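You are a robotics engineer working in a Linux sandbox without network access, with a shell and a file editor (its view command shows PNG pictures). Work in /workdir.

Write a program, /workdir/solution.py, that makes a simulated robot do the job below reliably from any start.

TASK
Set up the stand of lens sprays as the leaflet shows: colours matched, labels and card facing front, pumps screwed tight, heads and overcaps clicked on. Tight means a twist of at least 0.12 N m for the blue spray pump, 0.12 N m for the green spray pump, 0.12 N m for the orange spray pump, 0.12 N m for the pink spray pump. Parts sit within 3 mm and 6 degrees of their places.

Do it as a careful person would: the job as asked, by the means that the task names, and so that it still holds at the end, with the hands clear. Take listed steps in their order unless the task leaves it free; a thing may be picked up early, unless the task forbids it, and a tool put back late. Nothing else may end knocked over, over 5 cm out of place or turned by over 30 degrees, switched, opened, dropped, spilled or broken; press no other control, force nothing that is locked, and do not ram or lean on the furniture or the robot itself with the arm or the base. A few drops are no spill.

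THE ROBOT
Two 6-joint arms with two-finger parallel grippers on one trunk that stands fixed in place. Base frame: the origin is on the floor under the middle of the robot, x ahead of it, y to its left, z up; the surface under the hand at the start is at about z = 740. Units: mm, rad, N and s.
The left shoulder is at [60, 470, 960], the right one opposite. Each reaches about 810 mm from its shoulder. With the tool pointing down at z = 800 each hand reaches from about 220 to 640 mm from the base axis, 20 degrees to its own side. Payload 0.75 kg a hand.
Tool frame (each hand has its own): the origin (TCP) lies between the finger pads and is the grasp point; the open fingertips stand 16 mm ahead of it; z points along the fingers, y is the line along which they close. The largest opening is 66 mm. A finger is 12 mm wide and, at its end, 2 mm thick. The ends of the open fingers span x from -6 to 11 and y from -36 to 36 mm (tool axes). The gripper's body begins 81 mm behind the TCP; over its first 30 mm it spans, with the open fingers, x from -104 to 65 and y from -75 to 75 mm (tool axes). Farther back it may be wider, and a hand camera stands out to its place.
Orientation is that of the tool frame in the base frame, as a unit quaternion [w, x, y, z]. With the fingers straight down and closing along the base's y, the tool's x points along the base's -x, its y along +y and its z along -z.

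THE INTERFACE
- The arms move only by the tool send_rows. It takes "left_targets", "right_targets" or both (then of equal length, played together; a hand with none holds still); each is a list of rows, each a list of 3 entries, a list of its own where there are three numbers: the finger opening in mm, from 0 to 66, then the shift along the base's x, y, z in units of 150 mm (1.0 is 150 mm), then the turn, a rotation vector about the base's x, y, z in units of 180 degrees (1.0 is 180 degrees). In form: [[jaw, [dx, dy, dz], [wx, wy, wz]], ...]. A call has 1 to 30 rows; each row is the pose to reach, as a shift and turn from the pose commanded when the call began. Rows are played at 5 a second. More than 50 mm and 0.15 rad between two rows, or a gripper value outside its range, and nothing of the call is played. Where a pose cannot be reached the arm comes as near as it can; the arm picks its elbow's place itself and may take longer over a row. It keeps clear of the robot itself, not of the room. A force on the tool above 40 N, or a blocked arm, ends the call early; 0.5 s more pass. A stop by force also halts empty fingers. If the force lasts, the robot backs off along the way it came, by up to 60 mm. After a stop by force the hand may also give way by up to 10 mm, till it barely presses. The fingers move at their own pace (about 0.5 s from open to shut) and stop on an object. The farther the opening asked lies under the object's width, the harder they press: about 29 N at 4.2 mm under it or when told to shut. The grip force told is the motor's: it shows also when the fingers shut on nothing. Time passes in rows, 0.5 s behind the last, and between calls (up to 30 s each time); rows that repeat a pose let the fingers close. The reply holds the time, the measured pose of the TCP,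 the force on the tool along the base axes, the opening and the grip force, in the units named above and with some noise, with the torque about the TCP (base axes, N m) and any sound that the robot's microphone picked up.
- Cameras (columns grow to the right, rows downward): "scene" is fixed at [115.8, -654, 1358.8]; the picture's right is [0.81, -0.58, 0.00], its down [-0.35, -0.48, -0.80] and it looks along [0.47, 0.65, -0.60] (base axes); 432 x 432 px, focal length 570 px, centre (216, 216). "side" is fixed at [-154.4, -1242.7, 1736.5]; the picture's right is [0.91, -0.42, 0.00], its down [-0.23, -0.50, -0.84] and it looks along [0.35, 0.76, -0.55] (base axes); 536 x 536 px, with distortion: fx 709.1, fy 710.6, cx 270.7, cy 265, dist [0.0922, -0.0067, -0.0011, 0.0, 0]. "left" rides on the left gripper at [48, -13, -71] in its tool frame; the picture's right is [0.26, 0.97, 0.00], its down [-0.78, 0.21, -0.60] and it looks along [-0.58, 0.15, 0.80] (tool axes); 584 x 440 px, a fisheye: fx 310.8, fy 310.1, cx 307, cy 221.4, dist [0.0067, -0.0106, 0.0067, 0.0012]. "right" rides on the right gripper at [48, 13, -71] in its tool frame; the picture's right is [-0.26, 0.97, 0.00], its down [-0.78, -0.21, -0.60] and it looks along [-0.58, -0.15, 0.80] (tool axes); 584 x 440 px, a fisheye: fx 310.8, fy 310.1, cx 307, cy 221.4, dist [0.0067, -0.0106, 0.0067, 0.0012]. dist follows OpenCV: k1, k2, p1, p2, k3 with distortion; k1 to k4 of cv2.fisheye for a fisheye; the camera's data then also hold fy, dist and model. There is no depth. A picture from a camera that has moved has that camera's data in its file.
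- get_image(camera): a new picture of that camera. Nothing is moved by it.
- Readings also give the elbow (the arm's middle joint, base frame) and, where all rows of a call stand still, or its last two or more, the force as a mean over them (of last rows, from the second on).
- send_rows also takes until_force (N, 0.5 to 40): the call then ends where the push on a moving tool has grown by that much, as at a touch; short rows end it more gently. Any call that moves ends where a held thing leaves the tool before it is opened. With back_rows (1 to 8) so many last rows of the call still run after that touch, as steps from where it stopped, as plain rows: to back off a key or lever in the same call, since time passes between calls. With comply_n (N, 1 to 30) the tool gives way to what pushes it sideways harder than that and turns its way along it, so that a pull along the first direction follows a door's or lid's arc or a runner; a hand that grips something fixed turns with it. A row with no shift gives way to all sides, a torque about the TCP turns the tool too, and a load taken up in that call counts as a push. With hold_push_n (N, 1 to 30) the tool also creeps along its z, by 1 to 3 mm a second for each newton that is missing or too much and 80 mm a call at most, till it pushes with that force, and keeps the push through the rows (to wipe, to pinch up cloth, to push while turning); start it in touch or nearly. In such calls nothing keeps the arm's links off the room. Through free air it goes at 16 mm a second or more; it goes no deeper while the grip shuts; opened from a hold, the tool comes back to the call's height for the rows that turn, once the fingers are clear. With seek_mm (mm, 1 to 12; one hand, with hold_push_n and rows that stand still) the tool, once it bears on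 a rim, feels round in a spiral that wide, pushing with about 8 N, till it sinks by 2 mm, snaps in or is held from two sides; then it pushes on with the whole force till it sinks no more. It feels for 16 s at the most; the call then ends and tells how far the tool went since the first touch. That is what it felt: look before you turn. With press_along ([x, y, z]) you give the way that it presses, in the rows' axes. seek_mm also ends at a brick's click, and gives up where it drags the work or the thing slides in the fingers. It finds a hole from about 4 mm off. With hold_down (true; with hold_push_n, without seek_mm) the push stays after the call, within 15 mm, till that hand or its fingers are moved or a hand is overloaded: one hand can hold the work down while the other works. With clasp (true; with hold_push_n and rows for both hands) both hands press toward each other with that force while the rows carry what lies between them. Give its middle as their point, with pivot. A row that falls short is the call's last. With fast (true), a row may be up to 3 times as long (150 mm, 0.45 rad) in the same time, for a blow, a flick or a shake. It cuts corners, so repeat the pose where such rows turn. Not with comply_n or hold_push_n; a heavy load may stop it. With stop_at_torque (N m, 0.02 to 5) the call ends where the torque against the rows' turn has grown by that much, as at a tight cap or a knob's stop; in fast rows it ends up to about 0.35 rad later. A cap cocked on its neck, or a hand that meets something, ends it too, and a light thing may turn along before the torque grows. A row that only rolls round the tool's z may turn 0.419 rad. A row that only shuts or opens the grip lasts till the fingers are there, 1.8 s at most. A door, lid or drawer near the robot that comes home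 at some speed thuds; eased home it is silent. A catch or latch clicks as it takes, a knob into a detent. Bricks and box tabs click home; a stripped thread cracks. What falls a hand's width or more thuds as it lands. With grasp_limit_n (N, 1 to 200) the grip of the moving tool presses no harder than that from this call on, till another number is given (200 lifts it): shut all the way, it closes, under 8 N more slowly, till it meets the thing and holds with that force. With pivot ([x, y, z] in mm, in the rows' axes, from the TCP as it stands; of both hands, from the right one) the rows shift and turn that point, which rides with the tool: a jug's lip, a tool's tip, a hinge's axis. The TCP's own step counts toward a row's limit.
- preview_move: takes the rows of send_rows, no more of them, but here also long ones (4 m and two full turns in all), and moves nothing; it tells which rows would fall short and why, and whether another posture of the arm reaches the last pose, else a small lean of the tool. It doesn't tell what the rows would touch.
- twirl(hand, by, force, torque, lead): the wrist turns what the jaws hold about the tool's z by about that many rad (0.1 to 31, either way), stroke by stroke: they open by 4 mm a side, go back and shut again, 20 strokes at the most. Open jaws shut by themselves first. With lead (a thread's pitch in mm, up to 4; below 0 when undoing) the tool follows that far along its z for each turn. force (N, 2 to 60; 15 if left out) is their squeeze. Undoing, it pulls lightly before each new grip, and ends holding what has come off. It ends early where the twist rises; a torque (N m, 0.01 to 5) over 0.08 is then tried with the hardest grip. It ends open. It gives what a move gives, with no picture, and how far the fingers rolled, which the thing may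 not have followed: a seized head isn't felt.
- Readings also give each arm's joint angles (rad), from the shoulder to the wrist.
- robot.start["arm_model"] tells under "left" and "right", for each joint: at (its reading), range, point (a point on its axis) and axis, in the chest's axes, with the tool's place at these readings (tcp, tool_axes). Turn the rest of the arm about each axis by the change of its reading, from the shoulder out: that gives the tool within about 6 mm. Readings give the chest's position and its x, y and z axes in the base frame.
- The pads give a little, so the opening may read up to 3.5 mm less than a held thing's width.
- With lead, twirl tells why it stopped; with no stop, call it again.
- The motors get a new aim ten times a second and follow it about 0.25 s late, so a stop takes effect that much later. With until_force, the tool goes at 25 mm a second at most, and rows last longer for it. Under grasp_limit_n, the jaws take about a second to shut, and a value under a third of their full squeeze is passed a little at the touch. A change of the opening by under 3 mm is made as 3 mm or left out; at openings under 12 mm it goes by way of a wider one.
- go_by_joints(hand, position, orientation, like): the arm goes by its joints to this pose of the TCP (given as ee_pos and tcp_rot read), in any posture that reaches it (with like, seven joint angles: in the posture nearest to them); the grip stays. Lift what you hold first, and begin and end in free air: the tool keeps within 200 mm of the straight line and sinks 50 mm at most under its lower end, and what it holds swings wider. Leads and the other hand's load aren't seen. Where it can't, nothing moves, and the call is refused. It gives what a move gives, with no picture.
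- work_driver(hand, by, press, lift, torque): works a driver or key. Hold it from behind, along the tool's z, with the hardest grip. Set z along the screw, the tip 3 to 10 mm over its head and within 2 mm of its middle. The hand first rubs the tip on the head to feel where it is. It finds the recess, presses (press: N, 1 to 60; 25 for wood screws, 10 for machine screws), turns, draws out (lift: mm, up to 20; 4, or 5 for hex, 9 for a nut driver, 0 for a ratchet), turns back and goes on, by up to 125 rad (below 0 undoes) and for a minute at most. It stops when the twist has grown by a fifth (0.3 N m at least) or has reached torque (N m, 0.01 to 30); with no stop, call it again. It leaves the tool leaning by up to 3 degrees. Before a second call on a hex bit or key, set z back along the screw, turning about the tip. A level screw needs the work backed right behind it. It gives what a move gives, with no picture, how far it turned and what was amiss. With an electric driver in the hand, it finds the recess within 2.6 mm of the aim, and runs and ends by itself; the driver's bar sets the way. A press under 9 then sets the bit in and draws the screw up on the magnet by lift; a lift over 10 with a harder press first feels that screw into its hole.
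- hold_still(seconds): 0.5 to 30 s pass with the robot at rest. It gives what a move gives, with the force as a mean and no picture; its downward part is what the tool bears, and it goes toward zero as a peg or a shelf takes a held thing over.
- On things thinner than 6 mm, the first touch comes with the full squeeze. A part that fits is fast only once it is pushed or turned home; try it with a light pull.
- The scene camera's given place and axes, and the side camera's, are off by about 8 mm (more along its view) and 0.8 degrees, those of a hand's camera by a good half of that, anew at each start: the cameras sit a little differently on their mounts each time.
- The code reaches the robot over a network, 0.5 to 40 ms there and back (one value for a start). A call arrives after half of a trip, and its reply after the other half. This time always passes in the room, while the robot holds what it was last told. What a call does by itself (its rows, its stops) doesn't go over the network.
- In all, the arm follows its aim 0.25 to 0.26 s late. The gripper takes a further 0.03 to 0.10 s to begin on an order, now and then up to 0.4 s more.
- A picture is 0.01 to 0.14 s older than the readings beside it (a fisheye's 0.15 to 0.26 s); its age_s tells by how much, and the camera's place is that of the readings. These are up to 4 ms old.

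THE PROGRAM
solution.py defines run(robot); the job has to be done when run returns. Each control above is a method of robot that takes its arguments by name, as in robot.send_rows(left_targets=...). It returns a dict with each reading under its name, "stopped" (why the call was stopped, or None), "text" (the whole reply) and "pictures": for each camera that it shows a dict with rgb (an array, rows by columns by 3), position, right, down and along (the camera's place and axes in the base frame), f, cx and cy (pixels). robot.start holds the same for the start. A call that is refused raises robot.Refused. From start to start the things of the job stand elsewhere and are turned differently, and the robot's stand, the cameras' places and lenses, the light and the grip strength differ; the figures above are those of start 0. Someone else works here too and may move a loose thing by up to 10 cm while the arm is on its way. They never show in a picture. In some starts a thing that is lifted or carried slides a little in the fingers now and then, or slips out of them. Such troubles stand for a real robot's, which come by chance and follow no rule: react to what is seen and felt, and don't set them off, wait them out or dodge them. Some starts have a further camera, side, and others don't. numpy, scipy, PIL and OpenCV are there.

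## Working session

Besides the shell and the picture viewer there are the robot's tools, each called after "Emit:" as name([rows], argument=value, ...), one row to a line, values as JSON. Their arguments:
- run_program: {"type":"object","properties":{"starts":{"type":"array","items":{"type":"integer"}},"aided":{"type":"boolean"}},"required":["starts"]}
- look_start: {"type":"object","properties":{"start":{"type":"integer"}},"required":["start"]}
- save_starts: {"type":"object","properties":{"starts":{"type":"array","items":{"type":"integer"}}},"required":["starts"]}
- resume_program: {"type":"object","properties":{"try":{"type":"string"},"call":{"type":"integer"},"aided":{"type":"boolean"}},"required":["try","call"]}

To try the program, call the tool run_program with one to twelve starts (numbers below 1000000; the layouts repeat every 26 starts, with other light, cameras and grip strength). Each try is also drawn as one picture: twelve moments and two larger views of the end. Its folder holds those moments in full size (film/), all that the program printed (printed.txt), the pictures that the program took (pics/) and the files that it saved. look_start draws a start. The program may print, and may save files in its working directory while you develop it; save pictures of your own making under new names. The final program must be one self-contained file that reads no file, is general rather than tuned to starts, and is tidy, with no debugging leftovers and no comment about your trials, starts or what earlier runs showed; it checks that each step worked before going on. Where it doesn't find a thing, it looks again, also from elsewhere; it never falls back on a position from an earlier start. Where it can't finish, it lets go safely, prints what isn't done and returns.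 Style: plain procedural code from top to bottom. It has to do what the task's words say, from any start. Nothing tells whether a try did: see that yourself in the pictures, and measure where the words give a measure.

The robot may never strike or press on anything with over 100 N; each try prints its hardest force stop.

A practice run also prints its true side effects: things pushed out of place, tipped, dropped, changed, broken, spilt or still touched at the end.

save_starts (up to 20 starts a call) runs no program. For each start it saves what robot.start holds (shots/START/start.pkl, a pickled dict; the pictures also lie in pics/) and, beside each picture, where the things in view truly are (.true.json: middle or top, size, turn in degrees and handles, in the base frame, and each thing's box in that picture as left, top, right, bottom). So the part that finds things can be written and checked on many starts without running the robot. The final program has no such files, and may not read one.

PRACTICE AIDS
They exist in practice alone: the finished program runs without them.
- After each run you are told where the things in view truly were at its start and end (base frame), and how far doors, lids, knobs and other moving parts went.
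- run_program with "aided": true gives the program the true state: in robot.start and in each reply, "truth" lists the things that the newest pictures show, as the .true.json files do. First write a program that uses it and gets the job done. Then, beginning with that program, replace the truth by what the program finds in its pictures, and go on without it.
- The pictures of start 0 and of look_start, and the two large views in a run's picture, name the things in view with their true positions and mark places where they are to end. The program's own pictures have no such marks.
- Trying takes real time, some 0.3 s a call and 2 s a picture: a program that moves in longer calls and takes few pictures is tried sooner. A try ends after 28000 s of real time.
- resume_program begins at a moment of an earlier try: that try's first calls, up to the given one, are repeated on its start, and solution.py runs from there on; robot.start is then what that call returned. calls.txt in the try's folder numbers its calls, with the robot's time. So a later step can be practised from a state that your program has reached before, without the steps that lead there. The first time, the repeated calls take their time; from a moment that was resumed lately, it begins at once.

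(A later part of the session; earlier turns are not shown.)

```bash
cd /workdir && ls . src dev && wc -l src/*.py dev/*.py && cat mk.sh && cat src/a_arm.py src/b_move.py
```

```text
.:
__pycache__
dev
mk.sh
pics
runs
shots
solution.py
src
start0
tools

dev:
common.py
dbg.py
dims.py
e1.py
e2.py
e3.py
e4.py
e5.py
e6.py
e7.py
e8.py
e9.py
fake.py
fitf.py
fitk.py
fitk2.py
k.py
lib.py
plantest.py
save.py
saved.py
sfm.py

src:
a_arm.py
b_move.py
c_cam.py
d_shape.py
e_see.py
f_plan.py
g_grasp.py
h_ops.py
   137 src/a_arm.py
   168 src/b_move.py
   175 src/c_cam.py
   102 src/d_shape.py
   150 src/e_see.py
   137 src/f_plan.py
   136 src/g_grasp.py
   120 src/h_ops.py
    44 dev/common.py
    26 dev/dbg.py
    56 dev/dims.py
    38 dev/e1.py
    27 dev/e2.py
    37 dev/e3.py
    28 dev/e4.py
    42 dev/e5.py
    23 dev/e6.py
    21 dev/e7.py
    15 dev/e8.py
    15 dev/e9.py
    18 dev/fake.py
    28 dev/fitf.py
    44 dev/fitk.py
    43 dev/fitk2.py
    30 dev/k.py
    42 dev/lib.py
    19 dev/plantest.py
     7 dev/save.py
     1 dev/saved.py
    75 dev/sfm.py
  1804 total
#!/bin/bash
cd /workdir; cat src/[a-y]_*.py dev/dbg.py dev/common.py "$@" > solution.py; python3 -m py_compile solution.py
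"""Sets up the stand of lens sprays: bottles, pumps, heads, overcaps and header card."""
import cv2
import numpy as np
from scipy import sparse
from scipy.sparse.csgraph import connected_components
from scipy.spatial import ConvexHull
from scipy.spatial.transform import Rotation

# ---------------------------------------------------------------- frames and arm geometry
# A pose is a 4 x 4 matrix in the base frame; lengths are in mm, angles in rad.

HANDS = ("left", "right")
SIDE = {"left": -1.0, "right": 1.0}
OTHER = {"left": "right", "right": "left"}
UPPER_ARM, FOREARM, TOOL_LENGTH, ELBOW_BEND = 305.85, 300.0, 199.7, 0.196
TOOL_AXES = np.array([[0.0, 0, 1], [0, 1, 0], [-1, 0, 0]])
JOINT_LOW = np.array([-1.2, -1.0, 0.44, -2.0, 0.25, -2.95])
JOINT_HIGH = np.array([2.6, 1.2, 2.75, 2.0, 2.1, 2.95])
UP = np.array([0.0, 0, 1])
DEG = np.pi / 180

STATE = {}


class Failed(Exception):
    """A step could not be done."""


def turn(axis, angle):
    """Rotation matrices about the x (0), y (1) or z (2) axis."""
    angle = np.asarray(angle, float)
    i, j = (axis + 1) % 3, (axis + 2) % 3
    rot = np.zeros(angle.shape + (3, 3))
    rot[..., axis, axis] = 1
    rot[..., i, i] = rot[..., j, j] = np.cos(angle)
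    rot[..., j, i] = np.sin(angle)
    rot[..., i, j] = -np.sin(angle)
    return rot


def pose(place=(0, 0, 0), rot=np.eye(3)):
    place = np.asarray(place, float)
    frame = np.zeros(np.broadcast_shapes(place.shape[:-1], rot.shape[:-2]) + (4, 4))
    frame[..., :3, :3], frame[..., :3, 3], frame[..., 3, 3] = rot, place, 1
    return frame


def inverse(frame):
    return np.linalg.inv(frame)


def moved(frame, shift):
    return pose(frame[..., :3, 3] + shift, frame[..., :3, :3])


def apply(frame, points):
    return np.asarray(points, float) @ frame[..., :3, :3].swapaxes(-1, -2) + (
        frame[..., None, :3, 3] if np.ndim(points) > 1 else frame[..., :3, 3])


def rotvec(rot):
    return Rotation.from_matrix(rot).as_rotvec()


def spin(vector):
    return Rotation.from_rotvec(vector).as_matrix()


def norm(vectors):
    return np.linalg.norm(vectors, axis=-1)


def unit(vectors):
    return vectors / (norm(vectors)[..., None] + 1e-12)


def wrap(angle):
    return (angle + np.pi) % (2 * np.pi) - np.pi


def aimed(heading, pitch, roll=0.0):
    """Tool axes with the fingers pointing along a heading and pitched down."""
    return turn(2, heading) @ turn(1, pitch) @ turn(0, roll) @ TOOL_AXES


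def shoulder(hand):
    return np.array([60.0, -470 * SIDE[hand], 960])


def linkage(hand, q):
    """Tool pose, joint places and joint axes for one or many sets of six joint angles."""
    side, q = SIDE[hand], np.moveaxis(np.asarray(q, float), -1, 0)
    waist = turn(2, side * q[0])
    base = shoulder(hand) + 0 * waist[..., 2]
    elbow = base + (waist @ turn(1, q[1] + ELBOW_BEND))[..., 2] * UPPER_ARM
    fore = waist @ turn(1, q[1] + q[2] - np.pi / 2)
    wrist = elbow + fore[..., 0] * FOREARM
    bent = fore @ turn(0, side * q[3]) @ turn(1, q[4])
    tool = pose(wrist + bent[..., 0] * TOOL_LENGTH, bent @ turn(0, side * q[5]) @ TOOL_AXES)
    places = np.stack([base, base, elbow, wrist, wrist, wrist], -2)
    axes = np.stack([side * waist[..., 2], waist[..., 1], waist[..., 1],
                     side * fore[..., 0], bent[..., 1], side * bent[..., 0]], -2)
    return tool, places, axes


def forward(hand, q):
    return linkage(hand, q)[0]


def jacobian(hand, q, point):
    """Shift of a point on the tool and turn of the tool for each joint's turn."""
    _, places, axes = linkage(hand, q)
    return np.vstack([np.cross(axes, point - places).T, axes.T])


def solve_joints(hand, tool):
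    """Joint angles for one or many tool poses; a pose out of reach gives a straight elbow."""
    side, rot = SIDE[hand], tool[..., :3, :3]
    wrist = tool[..., :3, 3] - rot[..., 2] * TOOL_LENGTH - shoulder(hand)
    cosine = (norm(wrist) ** 2 - UPPER_ARM ** 2 - FOREARM ** 2) / (2 * UPPER_ARM * FOREARM)
    bend = np.arccos(np.clip(cosine, -1, 1))
    waist = np.arctan2(wrist[..., 1], wrist[..., 0])
    lean = np.arctan2(norm(wrist[..., :2]), wrist[..., 2]) - np.arctan2(
        FOREARM * np.sin(bend), UPPER_ARM + FOREARM * np.cos(bend))
    rest = (turn(2, waist) @ turn(1, lean + bend - np.pi / 2)).swapaxes(-1, -2) @ rot @ TOOL_AXES.T
    return np.stack([side * waist, lean - ELBOW_BEND, bend + ELBOW_BEND,
                     side * np.arctan2(rest[..., 1, 0], -rest[..., 2, 0]),
                     np.arccos(np.clip(rest[..., 0, 0], -1, 1)),
                     side * np.arctan2(rest[..., 0, 1], rest[..., 0, 2])], -1)


def joint_room(hand, tool):
    """How far the joint nearest to its limit is from it (below 0: out of reach)."""
    q = solve_joints(hand, tool) - STATE["offset"][hand]
    return np.minimum(q - JOINT_LOW, JOINT_HIGH - q).min(-1)


# ---------------------------------------------------------------- moving the soft arms
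# Joint angles here are true ones: the reading plus the calibrated offset. The motors' aim
# lies beyond them by the sag under gravity, the friction and a bias that is learnt on the way.

FRICTION = np.array([0.001, 0.012, 0.005, 0.002, 0.002, 0.002])
STIFFNESS = np.array([400.0, 250, 220, 150, 100, 20]) * 1000


def call(name, **arguments):
    try:
        reply = getattr(STATE["robot"], name)(**arguments)
    except STATE["robot"].Refused as refusal:
        raise Failed(f"{name} was refused: {refusal}")
    if "left_ee_pos" in reply:
        STATE["reading"] = reply
    return reply


def read_arm(hand, reading):
    """Joint angles and tool pose as the motors report them."""
    q = np.array(reading[hand + "_joint angles"], float)[[0, 1, 3, 4, 5, 6]]
    return q, pose(reading[hand + "_ee_pos"], forward(hand, q)[:3, :3])


def joints(hand):
    return read_arm(hand, STATE["reading"])[0] + STATE["offset"][hand]


def tool_pose(hand, reading=None):
    q, tool = read_arm(hand, reading or STATE["reading"])
    return moved(forward(hand, q + STATE["offset"][hand]), tool[:3, 3] - forward(hand, q)[:3, 3])


def opening(hand):
    return STATE["reading"][hand + "_grip_width"]


def sag(hand, q):
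    tool, _, axes = linkage(hand, q)
    lever = axes @ np.cross(tool[:3, 2], -UP)
    fore = np.cos(q[1] + q[2] - np.pi / 2)
    return np.array([0, 16 * (np.sin(q[1] + ELBOW_BEND) + 0.6 * fore + 0.15 * lever[1]),
                     7 * (fore + 0.25 * lever[2]), 10 * lever[3], 6 * lever[4], 0]) / 1000


def play(hand, aims, jaw=None, pace=30.0, rest=0, **options):
    """Takes the motors' aim through joint angles, at so many mm a row."""
    if jaw is not None:
        STATE["jaw"][hand] = float(np.clip(jaw, 0, 66))
    path = [STATE["aim"][hand]]
    for aim in aims:
        line = np.linspace(path[-1], aim, 9)
        tools = forward(hand, line)
        turns = norm(rotvec(tools[1:, :3, :3] @ tools[:-1, :3, :3].swapaxes(1, 2)))
        rows = max(8 * norm(np.diff(tools[:, :3, 3], axis=0)).max() / pace, 8 * turns.max() / 0.12,
                   np.abs(aim - path[-1]).max() / 0.15, 1)
        path += list(np.linspace(path[-1], aim, int(np.ceil(rows)) + 1)[1:])
    path, text = path[1:] + [path[-1]] * rest, ""
    for part in np.array_split(np.array(path), (len(path) + 23) // 24):
        begin, tools = forward(hand, STATE["aim"][hand]), forward(hand, part)
        shifts = (tools[:, :3, 3] - begin[:3, 3]) / 150
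        turns = rotvec(tools[:, :3, :3] @ begin[:3, :3].T) / np.pi
        rows = [[STATE["jaw"][hand], s.tolist(), t.tolist()] for s, t in zip(shifts, turns)]
        reply = call("send_rows", **{hand + "_targets": rows}, **options)
        text += reply["text"]
        if reply["stopped"] or "out of reach" in reply["text"]:
            resume(hand)
            raise Failed(f"the {hand} arm was stopped: {reply['stopped'] or 'out of reach'}")
        STATE["aim"][hand] = part[-1]
    return text


def resume(hand):
    """Gives the motors a known aim, at the place where the arm is."""
    q = joints(hand)
    aim = q - STATE["offset"][hand] - sag(hand, q)
    aim[2] = max(aim[2], 0.3)
    tool = forward(hand, aim)
    call("go_by_joints", hand=hand, position=tool[:3, 3].tolist(),
         orientation=np.roll(Rotation.from_matrix(tool[:3, :3]).as_quat(), 1).tolist(),
         like=np.insert(aim, 2, 0).tolist())
    STATE["aim"][hand], STATE["drag"][hand], STATE["bias"][hand] = aim, np.zeros(6), np.zeros(6)


def drive(hand, path, force=None, point=None, **options):
    """Goes through true joint angles; with a force, the arm leans on a point with it."""
    aims, last, drag = [], joints(hand), STATE["drag"][hand]
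    for q in path:
        drag = np.where(np.abs(q - last) > 0.0012, np.sign(q - last), drag)
        aim = q - STATE["offset"][hand] - sag(hand, q) + FRICTION * drag + STATE["bias"][hand]
        if force is not None:
            aim = aim + jacobian(hand, q, point)[:3].T @ force / STIFFNESS
        aims.append(aim)
        last = q
    STATE["drag"][hand] = drag
    return play(hand, aims, **options)


def learn_bias(hand):
    """After a move in free air: what the aim holds beyond sag and friction."""
    q = joints(hand)
    bias = STATE["aim"][hand] - q + STATE["offset"][hand] + sag(hand, q) - FRICTION * STATE["drag"][hand]
    STATE["bias"][hand] = np.clip(bias, -0.035, 0.035)


def line_to(hand, goal, step=12.0):
    """Joint angles along the straight way to a tool pose."""
    begin = tool_pose(hand)
    shift, twist = goal[:3, 3] - begin[:3, 3], rotvec(goal[:3, :3] @ begin[:3, :3].T)
    share = np.linspace(0, 1, int(max(norm(shift) / step, norm(twist) / 0.1)) + 2)[1:, None]
    tools = pose(begin[:3, 3] + share * shift, spin(share * twist) @ begin[:3, :3])
    if joint_room(hand, tools).min() < -0.1:
        raise Failed(f"the {hand} arm cannot reach along its way")
    return solve_joints(hand, tools)


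def slide(hand, goal, step=12.0, **options):
    text = drive(hand, line_to(hand, goal, step), **options)
    learn_bias(hand)
    return text


def steer(hand, goal, spot, drop, gain):
    """One small step down; only the light joints correct sideways, so the sticky ones keep their way."""
    tool, light = tool_pose(hand), [0, 3, 4, 5]
    point, weight = apply(tool, spot), np.r_[3, 3, 0.5, np.full(3, 70.0)]
    slopes = jacobian(hand, joints(hand), point)
    error = np.r_[(apply(goal, spot) - point) * (1, 1, 0), rotvec(goal[:3, :3] @ tool[:3, :3].T)] * weight
    part, aside = slopes[:, light] * weight[:, None], np.zeros(6)
    aside[light] = gain * np.linalg.solve(part.T @ part + 150 * np.eye(4), part.T @ error)
    change = aside + np.linalg.solve(slopes, -np.r_[drop * UP, 0, 0, 0])
    drag = np.where((np.abs(change) > 0.0004) & np.isin(np.arange(6), light), np.sign(change), STATE["drag"][hand])
    aim, STATE["drag"][hand] = STATE["aim"][hand] + change + FRICTION * (drag - STATE["drag"][hand]), drag
    return play(hand, [aim], pace=2.5)


def descend(hand, goal, spot, entry=0.0, lowest=0.0, step=4.0, within=0.45):
    """Lowers a spot of the tool along the plumb line through its goal, steering down to the entry.

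    Returns the height over the goal at which it bears on something or stops, and the replies' text.
    """
    lag, waited, text = -5.0, 0, ""
    for _ in range(45):
        miss = apply(tool_pose(hand), spot) - apply(goal, spot)
        guided = miss[2] < entry - 0.5
        gate = not guided and miss[2] < entry + 2 and norm(miss[:2]) > within and waited < 4
        if lag > 3.5 or "snap" in text or (miss[2] < lowest + 0.6 and not gate):
            break
        drop = 0 if gate else min(step, miss[2] - lowest, miss[2] - entry - 1 if miss[2] > entry + 2 else step)
        text += steer(hand, goal, spot, drop, 0 if guided or lag > 1.5 else 0.8)
        sunk = miss[2] - (apply(tool_pose(hand), spot) - apply(goal, spot))[2]
        lag, waited = 0.0 if sunk > 0.8 * drop > 0 and lag < 1 else lag + drop - sunk, waited + gate
    return miss[2], text


def set_jaw(hand, jaw, **options):
    return play(hand, [], jaw=jaw, rest=3, **options)


def take_over(robot):
    STATE.update(robot=robot, reading=robot.start, things={}, lens={})
    for name, size in (("offset", 6), ("mount", 6), ("aim", 6), ("drag", 6), ("bias", 6)):
        STATE[name] = {hand: np.zeros(size) for hand in HANDS}
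    STATE["jaw"] = {hand: 66.0 for hand in HANDS}
    for hand in HANDS:
        resume(hand)
```

```bash
cd /workdir && cat src/c_cam.py src/d_shape.py
```

```text
# ---------------------------------------------------------------- cameras

def make_view(hand, picture, reading):
    """A hand camera's picture together with the arm's readings at that moment."""
    q, tool = read_arm(hand, reading)
    left, _, right = np.linalg.svd(np.array([picture["right"], picture["down"], picture["along"]]).T)
    view = {"hand": hand, "rgb": np.asarray(picture["rgb"], np.uint8), "q": q,
            "slip": tool[:3, 3] - forward(hand, q)[:3, 3],
            "mount": inverse(tool) @ pose(picture["position"], left @ right),
            "focal": np.array([picture["f"], picture["fy"]]),
            "middle": np.array([picture["cx"], picture["cy"]]), "dist": np.asarray(picture["dist"]),
            "hands": {h: (tool_pose(h, reading), reading[h + "_grip_width"]) for h in HANDS}}
    place_view(view, STATE["offset"][hand], STATE["mount"][hand])
    return view


def camera_pose(view, offset, mount):
    tool = moved(forward(view["hand"], view["q"] + offset), view["slip"])
    return tool, tool @ pose(view["mount"][:3, 3] + mount[:3], spin(mount[3:]) @ view["mount"][:3, :3])


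def place_view(view, offset, mount):
    tool, view["eye"] = camera_pose(view, offset, mount)
    view["hands"][view["hand"]] = (tool, view["hands"][view["hand"]][1])


def look(hand):
    picture = call("get_image", camera=hand)["pictures"][hand]
    return make_view(hand, picture, STATE["reading"])


def bent_angle(view, angle):
    k = view["dist"]
    return 1 + angle ** 2 * (k[0] + angle ** 2 * (k[1] + angle ** 2 * (k[2] + angle ** 2 * k[3])))


def project(view, points):
    """Pixels of points of the base frame."""
    local = (points - view["eye"][:3, 3]) @ view["eye"][:3, :3]
    angle = np.minimum(np.arctan2(norm(local[..., :2]), local[..., 2]), 1.5)
    return view["middle"] + view["focal"] * unit(local[..., :2]) * (angle * bent_angle(view, angle))[..., None]


def local_rays(view, pixels):
    flat = (np.asarray(pixels, float) - view["middle"]) / view["focal"]
    angle = norm(flat)
    for _ in range(5):
        angle = norm(flat) / bent_angle(view, angle)
    return np.concatenate([unit(flat) * np.sin(angle)[..., None], np.cos(angle)[..., None]], -1)


def rays(view, pixels):
    return local_rays(view, pixels) @ view["eye"][:3, :3].T


def on_level(view, pixels, height):
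    """Where the rays through pixels meet a level plane."""
    ray, eye = rays(view, pixels), view["eye"][:3, 3]
    return eye + ray * ((height - eye[2]) / np.minimum(ray[..., 2], -1e-3))[..., None]


def in_picture(view, pixels, margin=2):
    rows, columns = view["rgb"].shape[:2]
    return ((pixels >= margin) & (pixels <= (columns - 1 - margin, rows - 1 - margin))).all(-1) & (
        norm((pixels - view["middle"]) / view["focal"]) < 1.05)


def sample(image, pixels):
    """Interpolated values of an image at pixels."""
    flat = np.asarray(pixels, np.float32).reshape(-1, 2)
    padded = np.resize(flat, (len(flat) // 1000 + 1, 1000, 2))
    values = cv2.remap(image, padded, None, cv2.INTER_LINEAR)
    return values.reshape((-1,) + image.shape[2:])[:len(flat)].reshape(np.shape(pixels)[:-1] + image.shape[2:])


# ---------------------------------------------------------------- self-calibration
# The readings are off by an angle at each joint, and each camera sits a little askew.
# Both are found by bundle adjustment over picture features seen from many postures.

def feature_tracks(views):
    """For features seen in three pictures or more: picture number, feature number and ray."""
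    sift = cv2.SIFT_create(nfeatures=1200, contrastThreshold=0.015)
    pixels, marks = [], []
    for view in views:
        points, described = sift.detectAndCompute(cv2.cvtColor(view["rgb"], cv2.COLOR_RGB2GRAY), None)
        pixels.append(np.array([point.pt for point in points]) - 0.25)
        marks.append(np.sqrt(described / described.sum(1, keepdims=True)))
    first = np.cumsum([0] + [len(p) for p in pixels])
    world = [rays(view, p) for view, p in zip(views, pixels)]
    links = []
    for i in range(len(views)):
        for j in range(i):
            gap = np.sqrt(np.maximum(2 - 2 * marks[i] @ marks[j].T, 0))
            b, two = gap.argmin(1), np.partition(gap, 1, axis=1)
            a = np.nonzero((two[:, 0] < 0.72 * two[:, 1]) & (gap.argmin(0)[b] == np.arange(len(b))))[0]
            b = b[a]
            base = unit(views[i]["eye"][:3, 3] - views[j]["eye"][:3, 3])
            across = np.abs((unit(np.cross(base, world[i][a])) * world[j][b]).sum(1))
            keep = (across < 0.1) & (norm(pixels[i][a] - pixels[j][b]) > 4)
            if keep.sum() >= 10:
                links.append(np.c_[a + first[i], b + first[j]][keep])
    if not links:
        raise Failed("the pictures have too little in common to calibrate the arms")
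    links = np.vstack(links)
    graph = sparse.coo_matrix((np.ones(len(links)), links.T), shape=(first[-1],) * 2)
    track = connected_components(graph, directed=False)[1]
    shot = np.repeat(np.arange(len(views)), np.diff(first))
    counts = np.zeros((track.max() + 1, len(views)), int)
    np.add.at(counts, (track, shot), 1)
    keep = ((counts.sum(1) >= 3) & (counts.max(1) == 1))[track]
    seen = np.vstack([local_rays(view, p) for view, p in zip(views, pixels)])
    return shot[keep], np.unique(track[keep], return_inverse=True)[1], seen[keep]


def calibrate(views):
    """Finds joint offsets and camera mounts; returns the features' places in the base frame."""
    shot, track, seen = feature_tracks(views)
    count, total = len(views), track.max() + 1
    spread = np.r_[np.tile([.015, .008, .008, .04, .025, .03, .25, .25, .25, .002, .002, .003], 2),
                   np.tile([.25, .25, .25, .0008, .0008, .0008], count)]
    unknown = np.zeros(len(spread))

    def eye(number, values):
        own = values[12 * HANDS.index(views[number]["hand"]):][:12]
        frame = camera_pose(views[number], own[:6], STATE["mount"][views[number]["hand"]] + own[6:])[1]
        wobble = values[24 + 6 * number:][:6]
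        return pose(frame[:3, 3] + wobble[:3], spin(wobble[3:]) @ frame[:3, :3])

    for step in range(22):
        eyes = np.array([eye(i, unknown) for i in range(count)])
        chain = np.zeros((6 * count, len(unknown)))
        chain[:, 24:] = np.eye(6 * count)
        for i in range(count):
            for k in 12 * HANDS.index(views[i]["hand"]) + np.arange(12):
                nudged = eye(i, unknown + 1e-5 * (np.arange(len(unknown)) == k))
                chain[6 * i:6 * i + 6, k] = np.r_[nudged[:3, 3] - eyes[i, :3, 3],
                                                  rotvec(nudged[:3, :3] @ eyes[i, :3, :3].T)] / 1e-5
        origin, ray = eyes[shot, :3, 3], np.einsum("nij,nj->ni", eyes[shot, :3, :3], seen)
        across = np.eye(3) - ray[:, :, None] * ray[:, None]
        scale, weight = max(0.05 * 0.75 ** step, 0.0015), np.ones(len(shot))
        for _ in range(4):
            hold, pull = np.zeros((total, 3, 3)) + 1e-12 * np.eye(3), np.zeros((total, 3))
            np.add.at(hold, track, across * weight[:, None, None])
            np.add.at(pull, track, np.einsum("nij,nj->ni", across, origin) * weight[:, None])
            points = np.linalg.solve(hold, pull[..., None])[..., 0]
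            far, miss = norm(points[track] - origin), unit(points[track] - origin) - ray
            trust = (far > 80) / (1 + (norm(miss) / scale) ** 2) ** 2
            weight = trust / (far + 1) ** 2 + 1e-12
        root = np.sqrt(trust)[:, None, None] / max(scale, 0.002)
        by_point = across / (far[:, None, None] + 1) * root
        by_eye = np.concatenate([-by_point, -np.cross(ray[:, None], np.eye(3)) * root], 2)
        lines = np.arange(len(shot) + 1)
        of_eye = sparse.bsr_matrix((by_eye, shot, lines), shape=(3 * len(shot), 6 * count)).tocsr()
        of_point = sparse.bsr_matrix((by_point, track, lines), shape=(3 * len(shot), 3 * total)).tocsr()
        blocks = np.zeros((total, 3, 3)) + 1e-6 * np.eye(3)
        np.add.at(blocks, track, by_point.swapaxes(1, 2) @ by_point)
        loose = sparse.bsr_matrix((np.linalg.inv(blocks), np.arange(total), np.arange(total + 1))).tocsr()
        mixed, error = of_eye.T @ of_point, (miss * root[:, 0]).ravel()
        normal = chain.T @ (of_eye.T @ of_eye - mixed @ loose @ mixed.T).toarray() @ chain
        slope = chain.T @ (of_eye.T @ error - mixed @ (loose @ (of_point.T @ error)))
        unknown -= np.linalg.solve(normal + np.diag(spread ** -2.0), slope + unknown / spread ** 2)
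    good = norm(miss) < 0.004
    for number, hand in enumerate(HANDS):
        if good[np.array([view["hand"] == hand for view in views])[shot]].sum() < 200:
            raise Failed(f"the {hand} arm could not be calibrated")
    eyes = [eye(number, unknown) for number in range(count)]
    for number, hand in enumerate(HANDS):
        STATE["offset"][hand] = unknown[12 * number:][:6]
        STATE["mount"][hand] = STATE["mount"][hand] + unknown[12 * number + 6:][:6]
    for view, frame in zip(views, eyes):
        place_view(view, STATE["offset"][view["hand"]], STATE["mount"][view["hand"]])
        view["eye"] = frame
    return points[np.bincount(track, good) >= 3]


# ---------------------------------------------------------------- shapes
# A thing is a dict with its kind, its colour and its pose: in the base frame, or in the tool
# frame of the hand that holds it. Its own z points up and its front faces its own -x.

COLOURS = ("blue", "green", "orange", "pink")


def solid(corners, paint=None, rounding=0.0):
    """A convex solid: corners, face planes, and points on its edges with both faces' normals."""
    corners = np.asarray(corners, float)
    hull, edges = ConvexHull(corners), []
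    normals = hull.equations[:, :3]
    for face, neighbours in enumerate(hull.neighbors):
        for k, other in enumerate(neighbours):
            if other > face and normals[face] @ normals[other] < 0.9999:
                a, b = corners[np.delete(hull.simplices[face], k)]
                count = int(np.ceil(norm(b - a) ** 0.75 / 1.6))
                edges += [[a + (b - a) * (i + 0.5) / count, unit(b - a), normals[face], normals[other]]
                          for i in range(count)]
    middle = (corners.min(0) + corners.max(0)) / 2
    return {"corners": corners, "planes": np.unique(hull.equations.round(4), axis=0), "paint": paint, "rounding": rounding,
            "edges": np.array(edges), "middle": middle, "radius": norm(corners - middle).max()}


def block(half_x, half_y, low, high, corner=0.0, paint=None, rounding=0.0, at=(0, 0)):
    """An upright prism with rounded corners: one radius, or one for each corner."""
    angles = (np.arange(24) + 0.5) * 15 * DEG
    ring, corner = np.c_[np.cos(angles), np.sin(angles)], np.repeat(np.broadcast_to(corner, 4), 6)[:, None]
    ring = np.sign(ring) * ((half_x, half_y) - corner) + ring * corner * 1.004 + at
    return solid([[x, y, z] for x, y in np.unique(ring, axis=0) for z in (low, high)], paint, rounding)


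def rod(radius, low, high, paint=None, rounding=0.0):
    return block(radius, radius, low, high, radius, paint, rounding)


def finger(side, stations):
    return solid([[x, PAD[1] + side * y, z] for z, x0, x1, y0, y1 in stations for x in (x0, x1) for y in (y0, y1)])


PAD = np.array([2.7, 0.7, 0])
FINGER = np.array([[16, -2.1, 7.6, 0, 2.65], [-20, -14.9, 15.1, 3.55, 17.4], [-36, -22, 18.5, 5, 24],
                   [-47, -27, 26, 6, 28], [-80, -24, 22, 7, 28]])
SHAPES = {
    "bottle": [block(16.7, 16.7, 0, 62, 3.8, "own"), rod(8.2, 58, 74, "own")],
    "pump": [rod(12.55, 0, 14.8, "own", 1.6), rod(8.95, 10, 20.1, "own", 1.8), rod(1.95, 16, 29.9, "white", 1.7),
             rod(1.5, -50, 3, "white")],
    "head": [block(6.65, 6.65, 0, 14.1, (3.2, 3.2, 6.65, 6.65), "own"),
             solid(rod(2.15, 6.4, 6.8)["corners"] @ turn(1, np.pi / 2) + 9.5 * UP, "white")],
    "cap": [rod(11, 0, 26.8, "own")],
    "card": [block(1.5, 110, 0, 170)] + [block(0.1, 24.3, 28, 118, 0, colour, at=(-1.6, 53.65 * (1.5 - k)))
                                         for k, colour in enumerate(COLOURS)],
    "stand": [block(44.8, 134.9, 0, 30, 6, "dark")],
    "fixtures": [block(15, 120, 0, 18, at=(118, 160)), block(20, 120, 0, 56, at=(117, -168)),
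                 block(30, 400, -10, 290, at=(185, -335)), block(170, 150, -10, 60, at=(-25, -480)),
                 block(20, 900, -10, 600, at=(305, 0))],
    "mat": [block(171, 295, -9, 0, at=(-24, 0)), block(600, 900, -30, -9)],
}
FINGERS = {side: [finger(side, FINGER[:3]), finger(side, FINGER[2:])] for side in (-1, 1)}


def place_of(thing, view=None):
    """A thing's pose in the base frame, now or when a picture was taken."""
    if not thing.get("hand"):
        return thing["pose"]
    return (view["hands"][thing["hand"]][0] if view else tool_pose(thing["hand"])) @ thing["pose"]


def paint_of(thing, part):
    return thing["colour"] if part["paint"] == "own" else part["paint"]


def crossing(part, frame, eye, points, grow):
    """Where lines from an eye (0) through points (1) enter a solid; infinite if they miss it."""
    back = inverse(frame)
    start, way = apply(back, eye), (points - eye) @ back[:3, :3].T
    if norm(np.cross(part["middle"] - start, unit(way))).min() > part["radius"] + grow:
        return np.full(len(points), np.inf)
    gap, speed = part["planes"] @ np.append(start, 1) - grow, way @ part["planes"][:, :3].T + 1e-9
    enter = np.where(speed < 0, -gap / speed, 0).max(1)
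    return np.where(enter < np.where(speed > 0, -gap / speed, np.inf).min(1), enter, np.inf)


def among(item, items):
    return any(item is other for other in items)


def in_sight(view, points, things=(), part=None):
    """Which points neither fingers nor things hide; the given things, or this part of them, don't count."""
    eye, clear = view["eye"][:3, 3], np.ones(len(points), bool)
    if not len(points):
        return clear
    reached = 1 - 1.5 / norm(points - eye)
    for tool, jaw in view["hands"].values():
        for side, pieces in FINGERS.items():
            for piece in pieces:
                clear &= crossing(piece, tool @ pose((0, side * jaw / 2, 0)), eye, points, 1.0) > 1
    for other in STATE["things"].values():
        for piece in SHAPES[other["kind"]] if other["kind"] != "mat" else ():
            if not among(other, things) or (part is not None and piece is not part):
                clear &= crossing(piece, place_of(other, view), eye, points, 0.4) > reached
    return clear
```

```bash
cd /workdir && cat src/e_see.py
```

```text
# ---------------------------------------------------------------- measuring things in pictures

HUES = {"blue": (222, 32, 0.35), "green": (125, 48, 0.3), "orange": (22, 13, 0.68), "pink": (335, 30, 0.33)}


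def ramp(values, middle, width):
    return np.clip((values - middle) / width + 0.5, 0, 1)


def likeness(rgb, paint):
    """How much colours look like a paint, from 0 to 1."""
    hsv = cv2.cvtColor(np.float32(rgb).reshape(-1, 1, 3) / 255, cv2.COLOR_RGB2HSV).reshape(np.shape(rgb))
    hue, strength, light = np.moveaxis(hsv, -1, 0)
    if paint == "dark":
        return ramp(-light, -0.45, 0.2) * ramp(rgb[..., 2] + 14.0 - 0.85 * rgb[..., 0], 0, 14)
    if paint == "white":
        return ramp(-strength, -0.3, 0.25)
    middle, spread, least = HUES[paint]
    return ramp(spread - np.abs(wrap((hue - middle) * DEG)) / DEG, 0, 8) * ramp(strength, least, 0.14) * ramp(light, 0.1, 0.06)


def outline(view, thing, part, frame):
    """A part's outline as far as it shows: points in the thing's frame, pixels, outward directions."""
    points, along, first, second = np.moveaxis(part["edges"], 1, 0)
    to_eye = apply(inverse(frame), view["eye"][:3, 3]) - points
    rim = (first * to_eye).sum(1) * (second * to_eye).sum(1) < 0
    points, along, outward = points[rim], along[rim], unit(first + second)[rim]
    across = unit(np.cross(along, to_eye[rim]))
    across *= np.sign((across * outward).sum(1))[:, None]
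    points = points + part["rounding"] * (outward[:, 2:] > 0) * (across - outward / (outward * first[rim]).sum(1)[:, None])
    pixels, ahead, outside = (project(view, apply(frame, p)) for p in (points, points + along, points + across))
    normals = unit((ahead - pixels)[:, ::-1] * (1, -1))
    normals *= np.sign((normals * (outside - pixels)).sum(1))[:, None]
    keep = in_picture(view, pixels, 6)
    keep[keep] = in_sight(view, apply(frame, points[keep]), [thing], part)
    return points[keep], pixels[keep], normals[keep]


def find_edges(view, pixels, normals, paint, reach):
    """The three likeliest edges along each normal: how many pixels out they lie, and their worth."""
    steps = np.arange(-reach - 4, reach + 4.5)
    spots = pixels[:, None] + steps[:, None] * normals[:, None]
    line = np.mean([sample(view["rgb"], spots + aside * normals[:, None, ::-1] * (1, -1)) for aside in (-1.2, 0, 1.2)], 0)
    windows = np.lib.stride_tricks.sliding_window_view(line, 7, axis=1)
    step = norm(windows @ np.array([0, 0.35, 0.65, 0, -0.65, -0.35, 0]))
    worth = step ** 2 / (step ** 2 + (0.1 * norm(windows.mean(-1)) + 6) ** 2)
    drop = 0 if paint is None else np.lib.stride_tricks.sliding_window_view(
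        likeness(line, paint), 7, axis=1) @ np.array([1, 1, 1, 0, -1, -1, -1]) / 3
    before, peak, after = step[:, :-2], step[:, 1:-1], step[:, 2:]
    worth = (worth * np.clip(0.45 + 0.55 * drop, 0, 1))[:, 1:-1] * (peak >= before) * (peak > after)
    shifts = steps[4:-4] + np.clip(0.5 * (before - after) / np.minimum(before - 2 * peak + after, -1e-3), -0.5, 0.5)
    best = np.argsort(-worth, axis=1)[:, :3]
    return np.take_along_axis(shifts, best, 1), np.take_along_axis(worth, best, 1)


def match_edges(slopes, shifts, worths, spread, guesses, widths):
    """The unknowns that put most outline points on an edge, and the worth of each point's edge."""
    for width in widths:
        misses = shifts - (guesses @ slopes.T)[..., None]
        pulls = worths * np.exp(-0.5 * (misses / width[:, None]) ** 2)
        chosen = pulls.argmax(2)[..., None]
        pull, miss = (np.take_along_axis(values, chosen, 2)[..., 0] for values in (pulls, misses))
        weighted = slopes.T * (0.6 * pull / width ** 2)[:, None]
        merit = 0.6 * pull.sum(1) - 0.5 * ((guesses / spread) ** 2).sum(1)
        guesses = guesses + np.linalg.solve(weighted @ slopes + np.diag(spread ** -2.0), (
            (weighted * miss[:, None]).sum(2) - guesses / spread ** 2)[..., None])[..., 0]
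    return guesses[merit.argmax()], pull[merit.argmax()]


def fit(thing, views, spread, reach=8.0, loose=()):
    """Moves a thing's pose till its outline lies on the pictures' edges; returns how well it does.

    spread: how far the pose may be off along and about each axis; reach: how far to look, in mm.
    The cameras of the loose views are less certain than the thing, and are moved to suit it.
    """
    begin, parts, middle = thing["pose"], SHAPES[thing["kind"]], SHAPES[thing["kind"]][0]["middle"]
    sizes = np.array([view["focal"][0] / norm(apply(place_of(thing, view), middle) - view["eye"][:3, 3]) for view in views])
    play_of = [2.5 if among(view, loose) else 0.1 if view["hand"] == thing.get("hand") else 0.35
               for view in views]
    spread = np.r_[np.maximum(spread, 1e-6), 0.15, np.repeat(play_of, 3)]
    unknown, chance = np.zeros(len(spread)), np.random.default_rng(0)
    for span in (reach, max(reach / 3, 1.5), 1.5):
        lines = [(np.zeros((0, len(spread))), np.zeros((0, 3)), np.zeros((0, 3)), np.zeros(0))]
        for number, view in enumerate(views):
            own = slice(7 + 3 * number, 10 + 3 * number)
            frame = moved(place_of(thing, view), unknown[own])
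            carrier = (frame @ inverse(thing["pose"]))[:3, :3]
            for part in parts:
                points, pixels, normals = outline(view, thing, part, frame)
                if len(points) < 3:
                    continue
                shifts, worths = find_edges(view, pixels, normals, paint_of(thing, part),
                                            int(np.clip(span * sizes[number], 3, 45)))
                world, slope = apply(frame, points), np.zeros((len(points), len(spread)))
                slope[:, own] = np.stack([((project(view, world + 0.1 * axis) - pixels) * normals).sum(1) * 10
                                          for axis in np.eye(3)], 1)
                slope[:, :3] = slope[:, own] @ carrier
                slope[:, 3:6] = np.cross((points - middle) @ thing["pose"][:3, :3].T, slope[:, :3])
                shifts, slope[:, 6] = shifts + (slope @ unknown)[:, None], 1
                lines.append((slope, shifts, worths, np.full(len(points), sizes[number])))
        slopes, shifts, worths, scales = (np.concatenate(column) for column in zip(*lines))
        count = int(np.clip(12000 / (len(slopes) + 1), 2, 60)) if span == reach else 1
        guesses = unknown + chance.normal(size=(count, len(spread))) * spread * (np.arange(count) > 0)[:, None] * (spread != 0.35)
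        widths = [np.maximum(scales * span * share, 0.8) for share in (0.3, 0.3, 0.2, 0.12, 0.07, 0.04, 0.04, 0.04)]
        unknown, pull = match_edges(slopes, shifts, worths, spread, guesses, widths)
        rot = spin(unknown[3:6]) @ begin[:3, :3]
        thing["pose"] = pose(apply(begin, middle) + unknown[:3] - rot @ middle, rot)
    for view, shift in zip(views, unknown[7:].reshape(-1, 3)):
        if among(view, loose):
            view["eye"] = moved(view["eye"], -shift)
            view["hands"][view["hand"]] = (moved(view["hands"][view["hand"]][0], -shift), view["hands"][view["hand"]][1])
    thing["doubt"] = np.sqrt(np.diag(np.linalg.inv((slopes.T * pull) @ slopes + np.diag(spread ** -2.0)))[:6])
    STATE["dbg"] = (unknown, len(pull))
    return pull.sum() / max(len(pull), 15)


def find_mount(hand, views):
    """Finds how a camera sits on its hand from the edges of the open fingers."""
    view = dict(views[0], rgb=np.percentile([v["rgb"] for v in views], 75, axis=0).astype(np.uint8))
    (tip, back, front, _, thick), (root, far_back, far_front, far_inner, far_outer) = FINGER[:2]
    lines = [((back, 0, tip), (far_back, far_inner, root), 14), ((front, thick, tip), (far_front, far_outer, root), 14),
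             ((back, 0, tip), (front, 0, tip), 5)]
    points = np.vstack([np.linspace(a, b, count + 2)[1:-1] for a, b, count in lines])
    along = np.vstack([np.tile(unit(np.subtract(b, a)), (count, 1)) for a, b, count in lines])
    points = points + (0, view["hands"][hand][1] / 2, 0)
    points, along = np.vstack([points, points * (1, -1, 1)]) + (0, PAD[1], 0), np.vstack([along, along * (1, -1, 1)])

    def seen(mount, where):
        view["eye"] = pose(view["mount"][:3, 3] + mount[:3], spin(mount[3:6]) @ view["mount"][:3, :3])
        return project(view, where)

    mount, spread = np.zeros(7), np.array([4, 4, 6, 0.008, 0.008, 0.008, 0.2])
    for reach in (40, 25, 12, 6, 3):
        pixels = seen(mount, points)
        normals = unit((seen(mount, points + along) - pixels)[:, ::-1] * (1, -1))
        inside = np.repeat(pixels.reshape(2, -1, 2).mean(1), len(points) // 2, 0)
        normals *= np.sign(((pixels - inside) * normals).sum(1))[:, None]
        shift, worth = (values[:, 0] for values in find_edges(view, pixels, normals, "dark", reach))
        found = worth > 0.6
        slopes = np.stack([((seen(mount + step, points) - pixels) * normals).sum(1) * 1e4
                           for step in np.eye(7) * 1e-4], 1)[found] + np.eye(7)[6]
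        misses = shift[found] + slopes[:, :6] @ mount[:6]
        for _ in range(5):
            weight = 6 / (1 + ((misses - slopes @ mount) / (reach / 3)) ** 2)
            mount = np.linalg.solve((slopes.T * weight) @ slopes + np.diag(spread ** -2.0), (slopes.T * weight) @ misses)
    if (np.abs(misses - slopes @ mount) < 1).sum() < 45:
        raise Failed(f"the fingers are not found in the {hand} camera's pictures")
    STATE["mount"][hand], STATE["lens"][hand] = mount[:6], view
```

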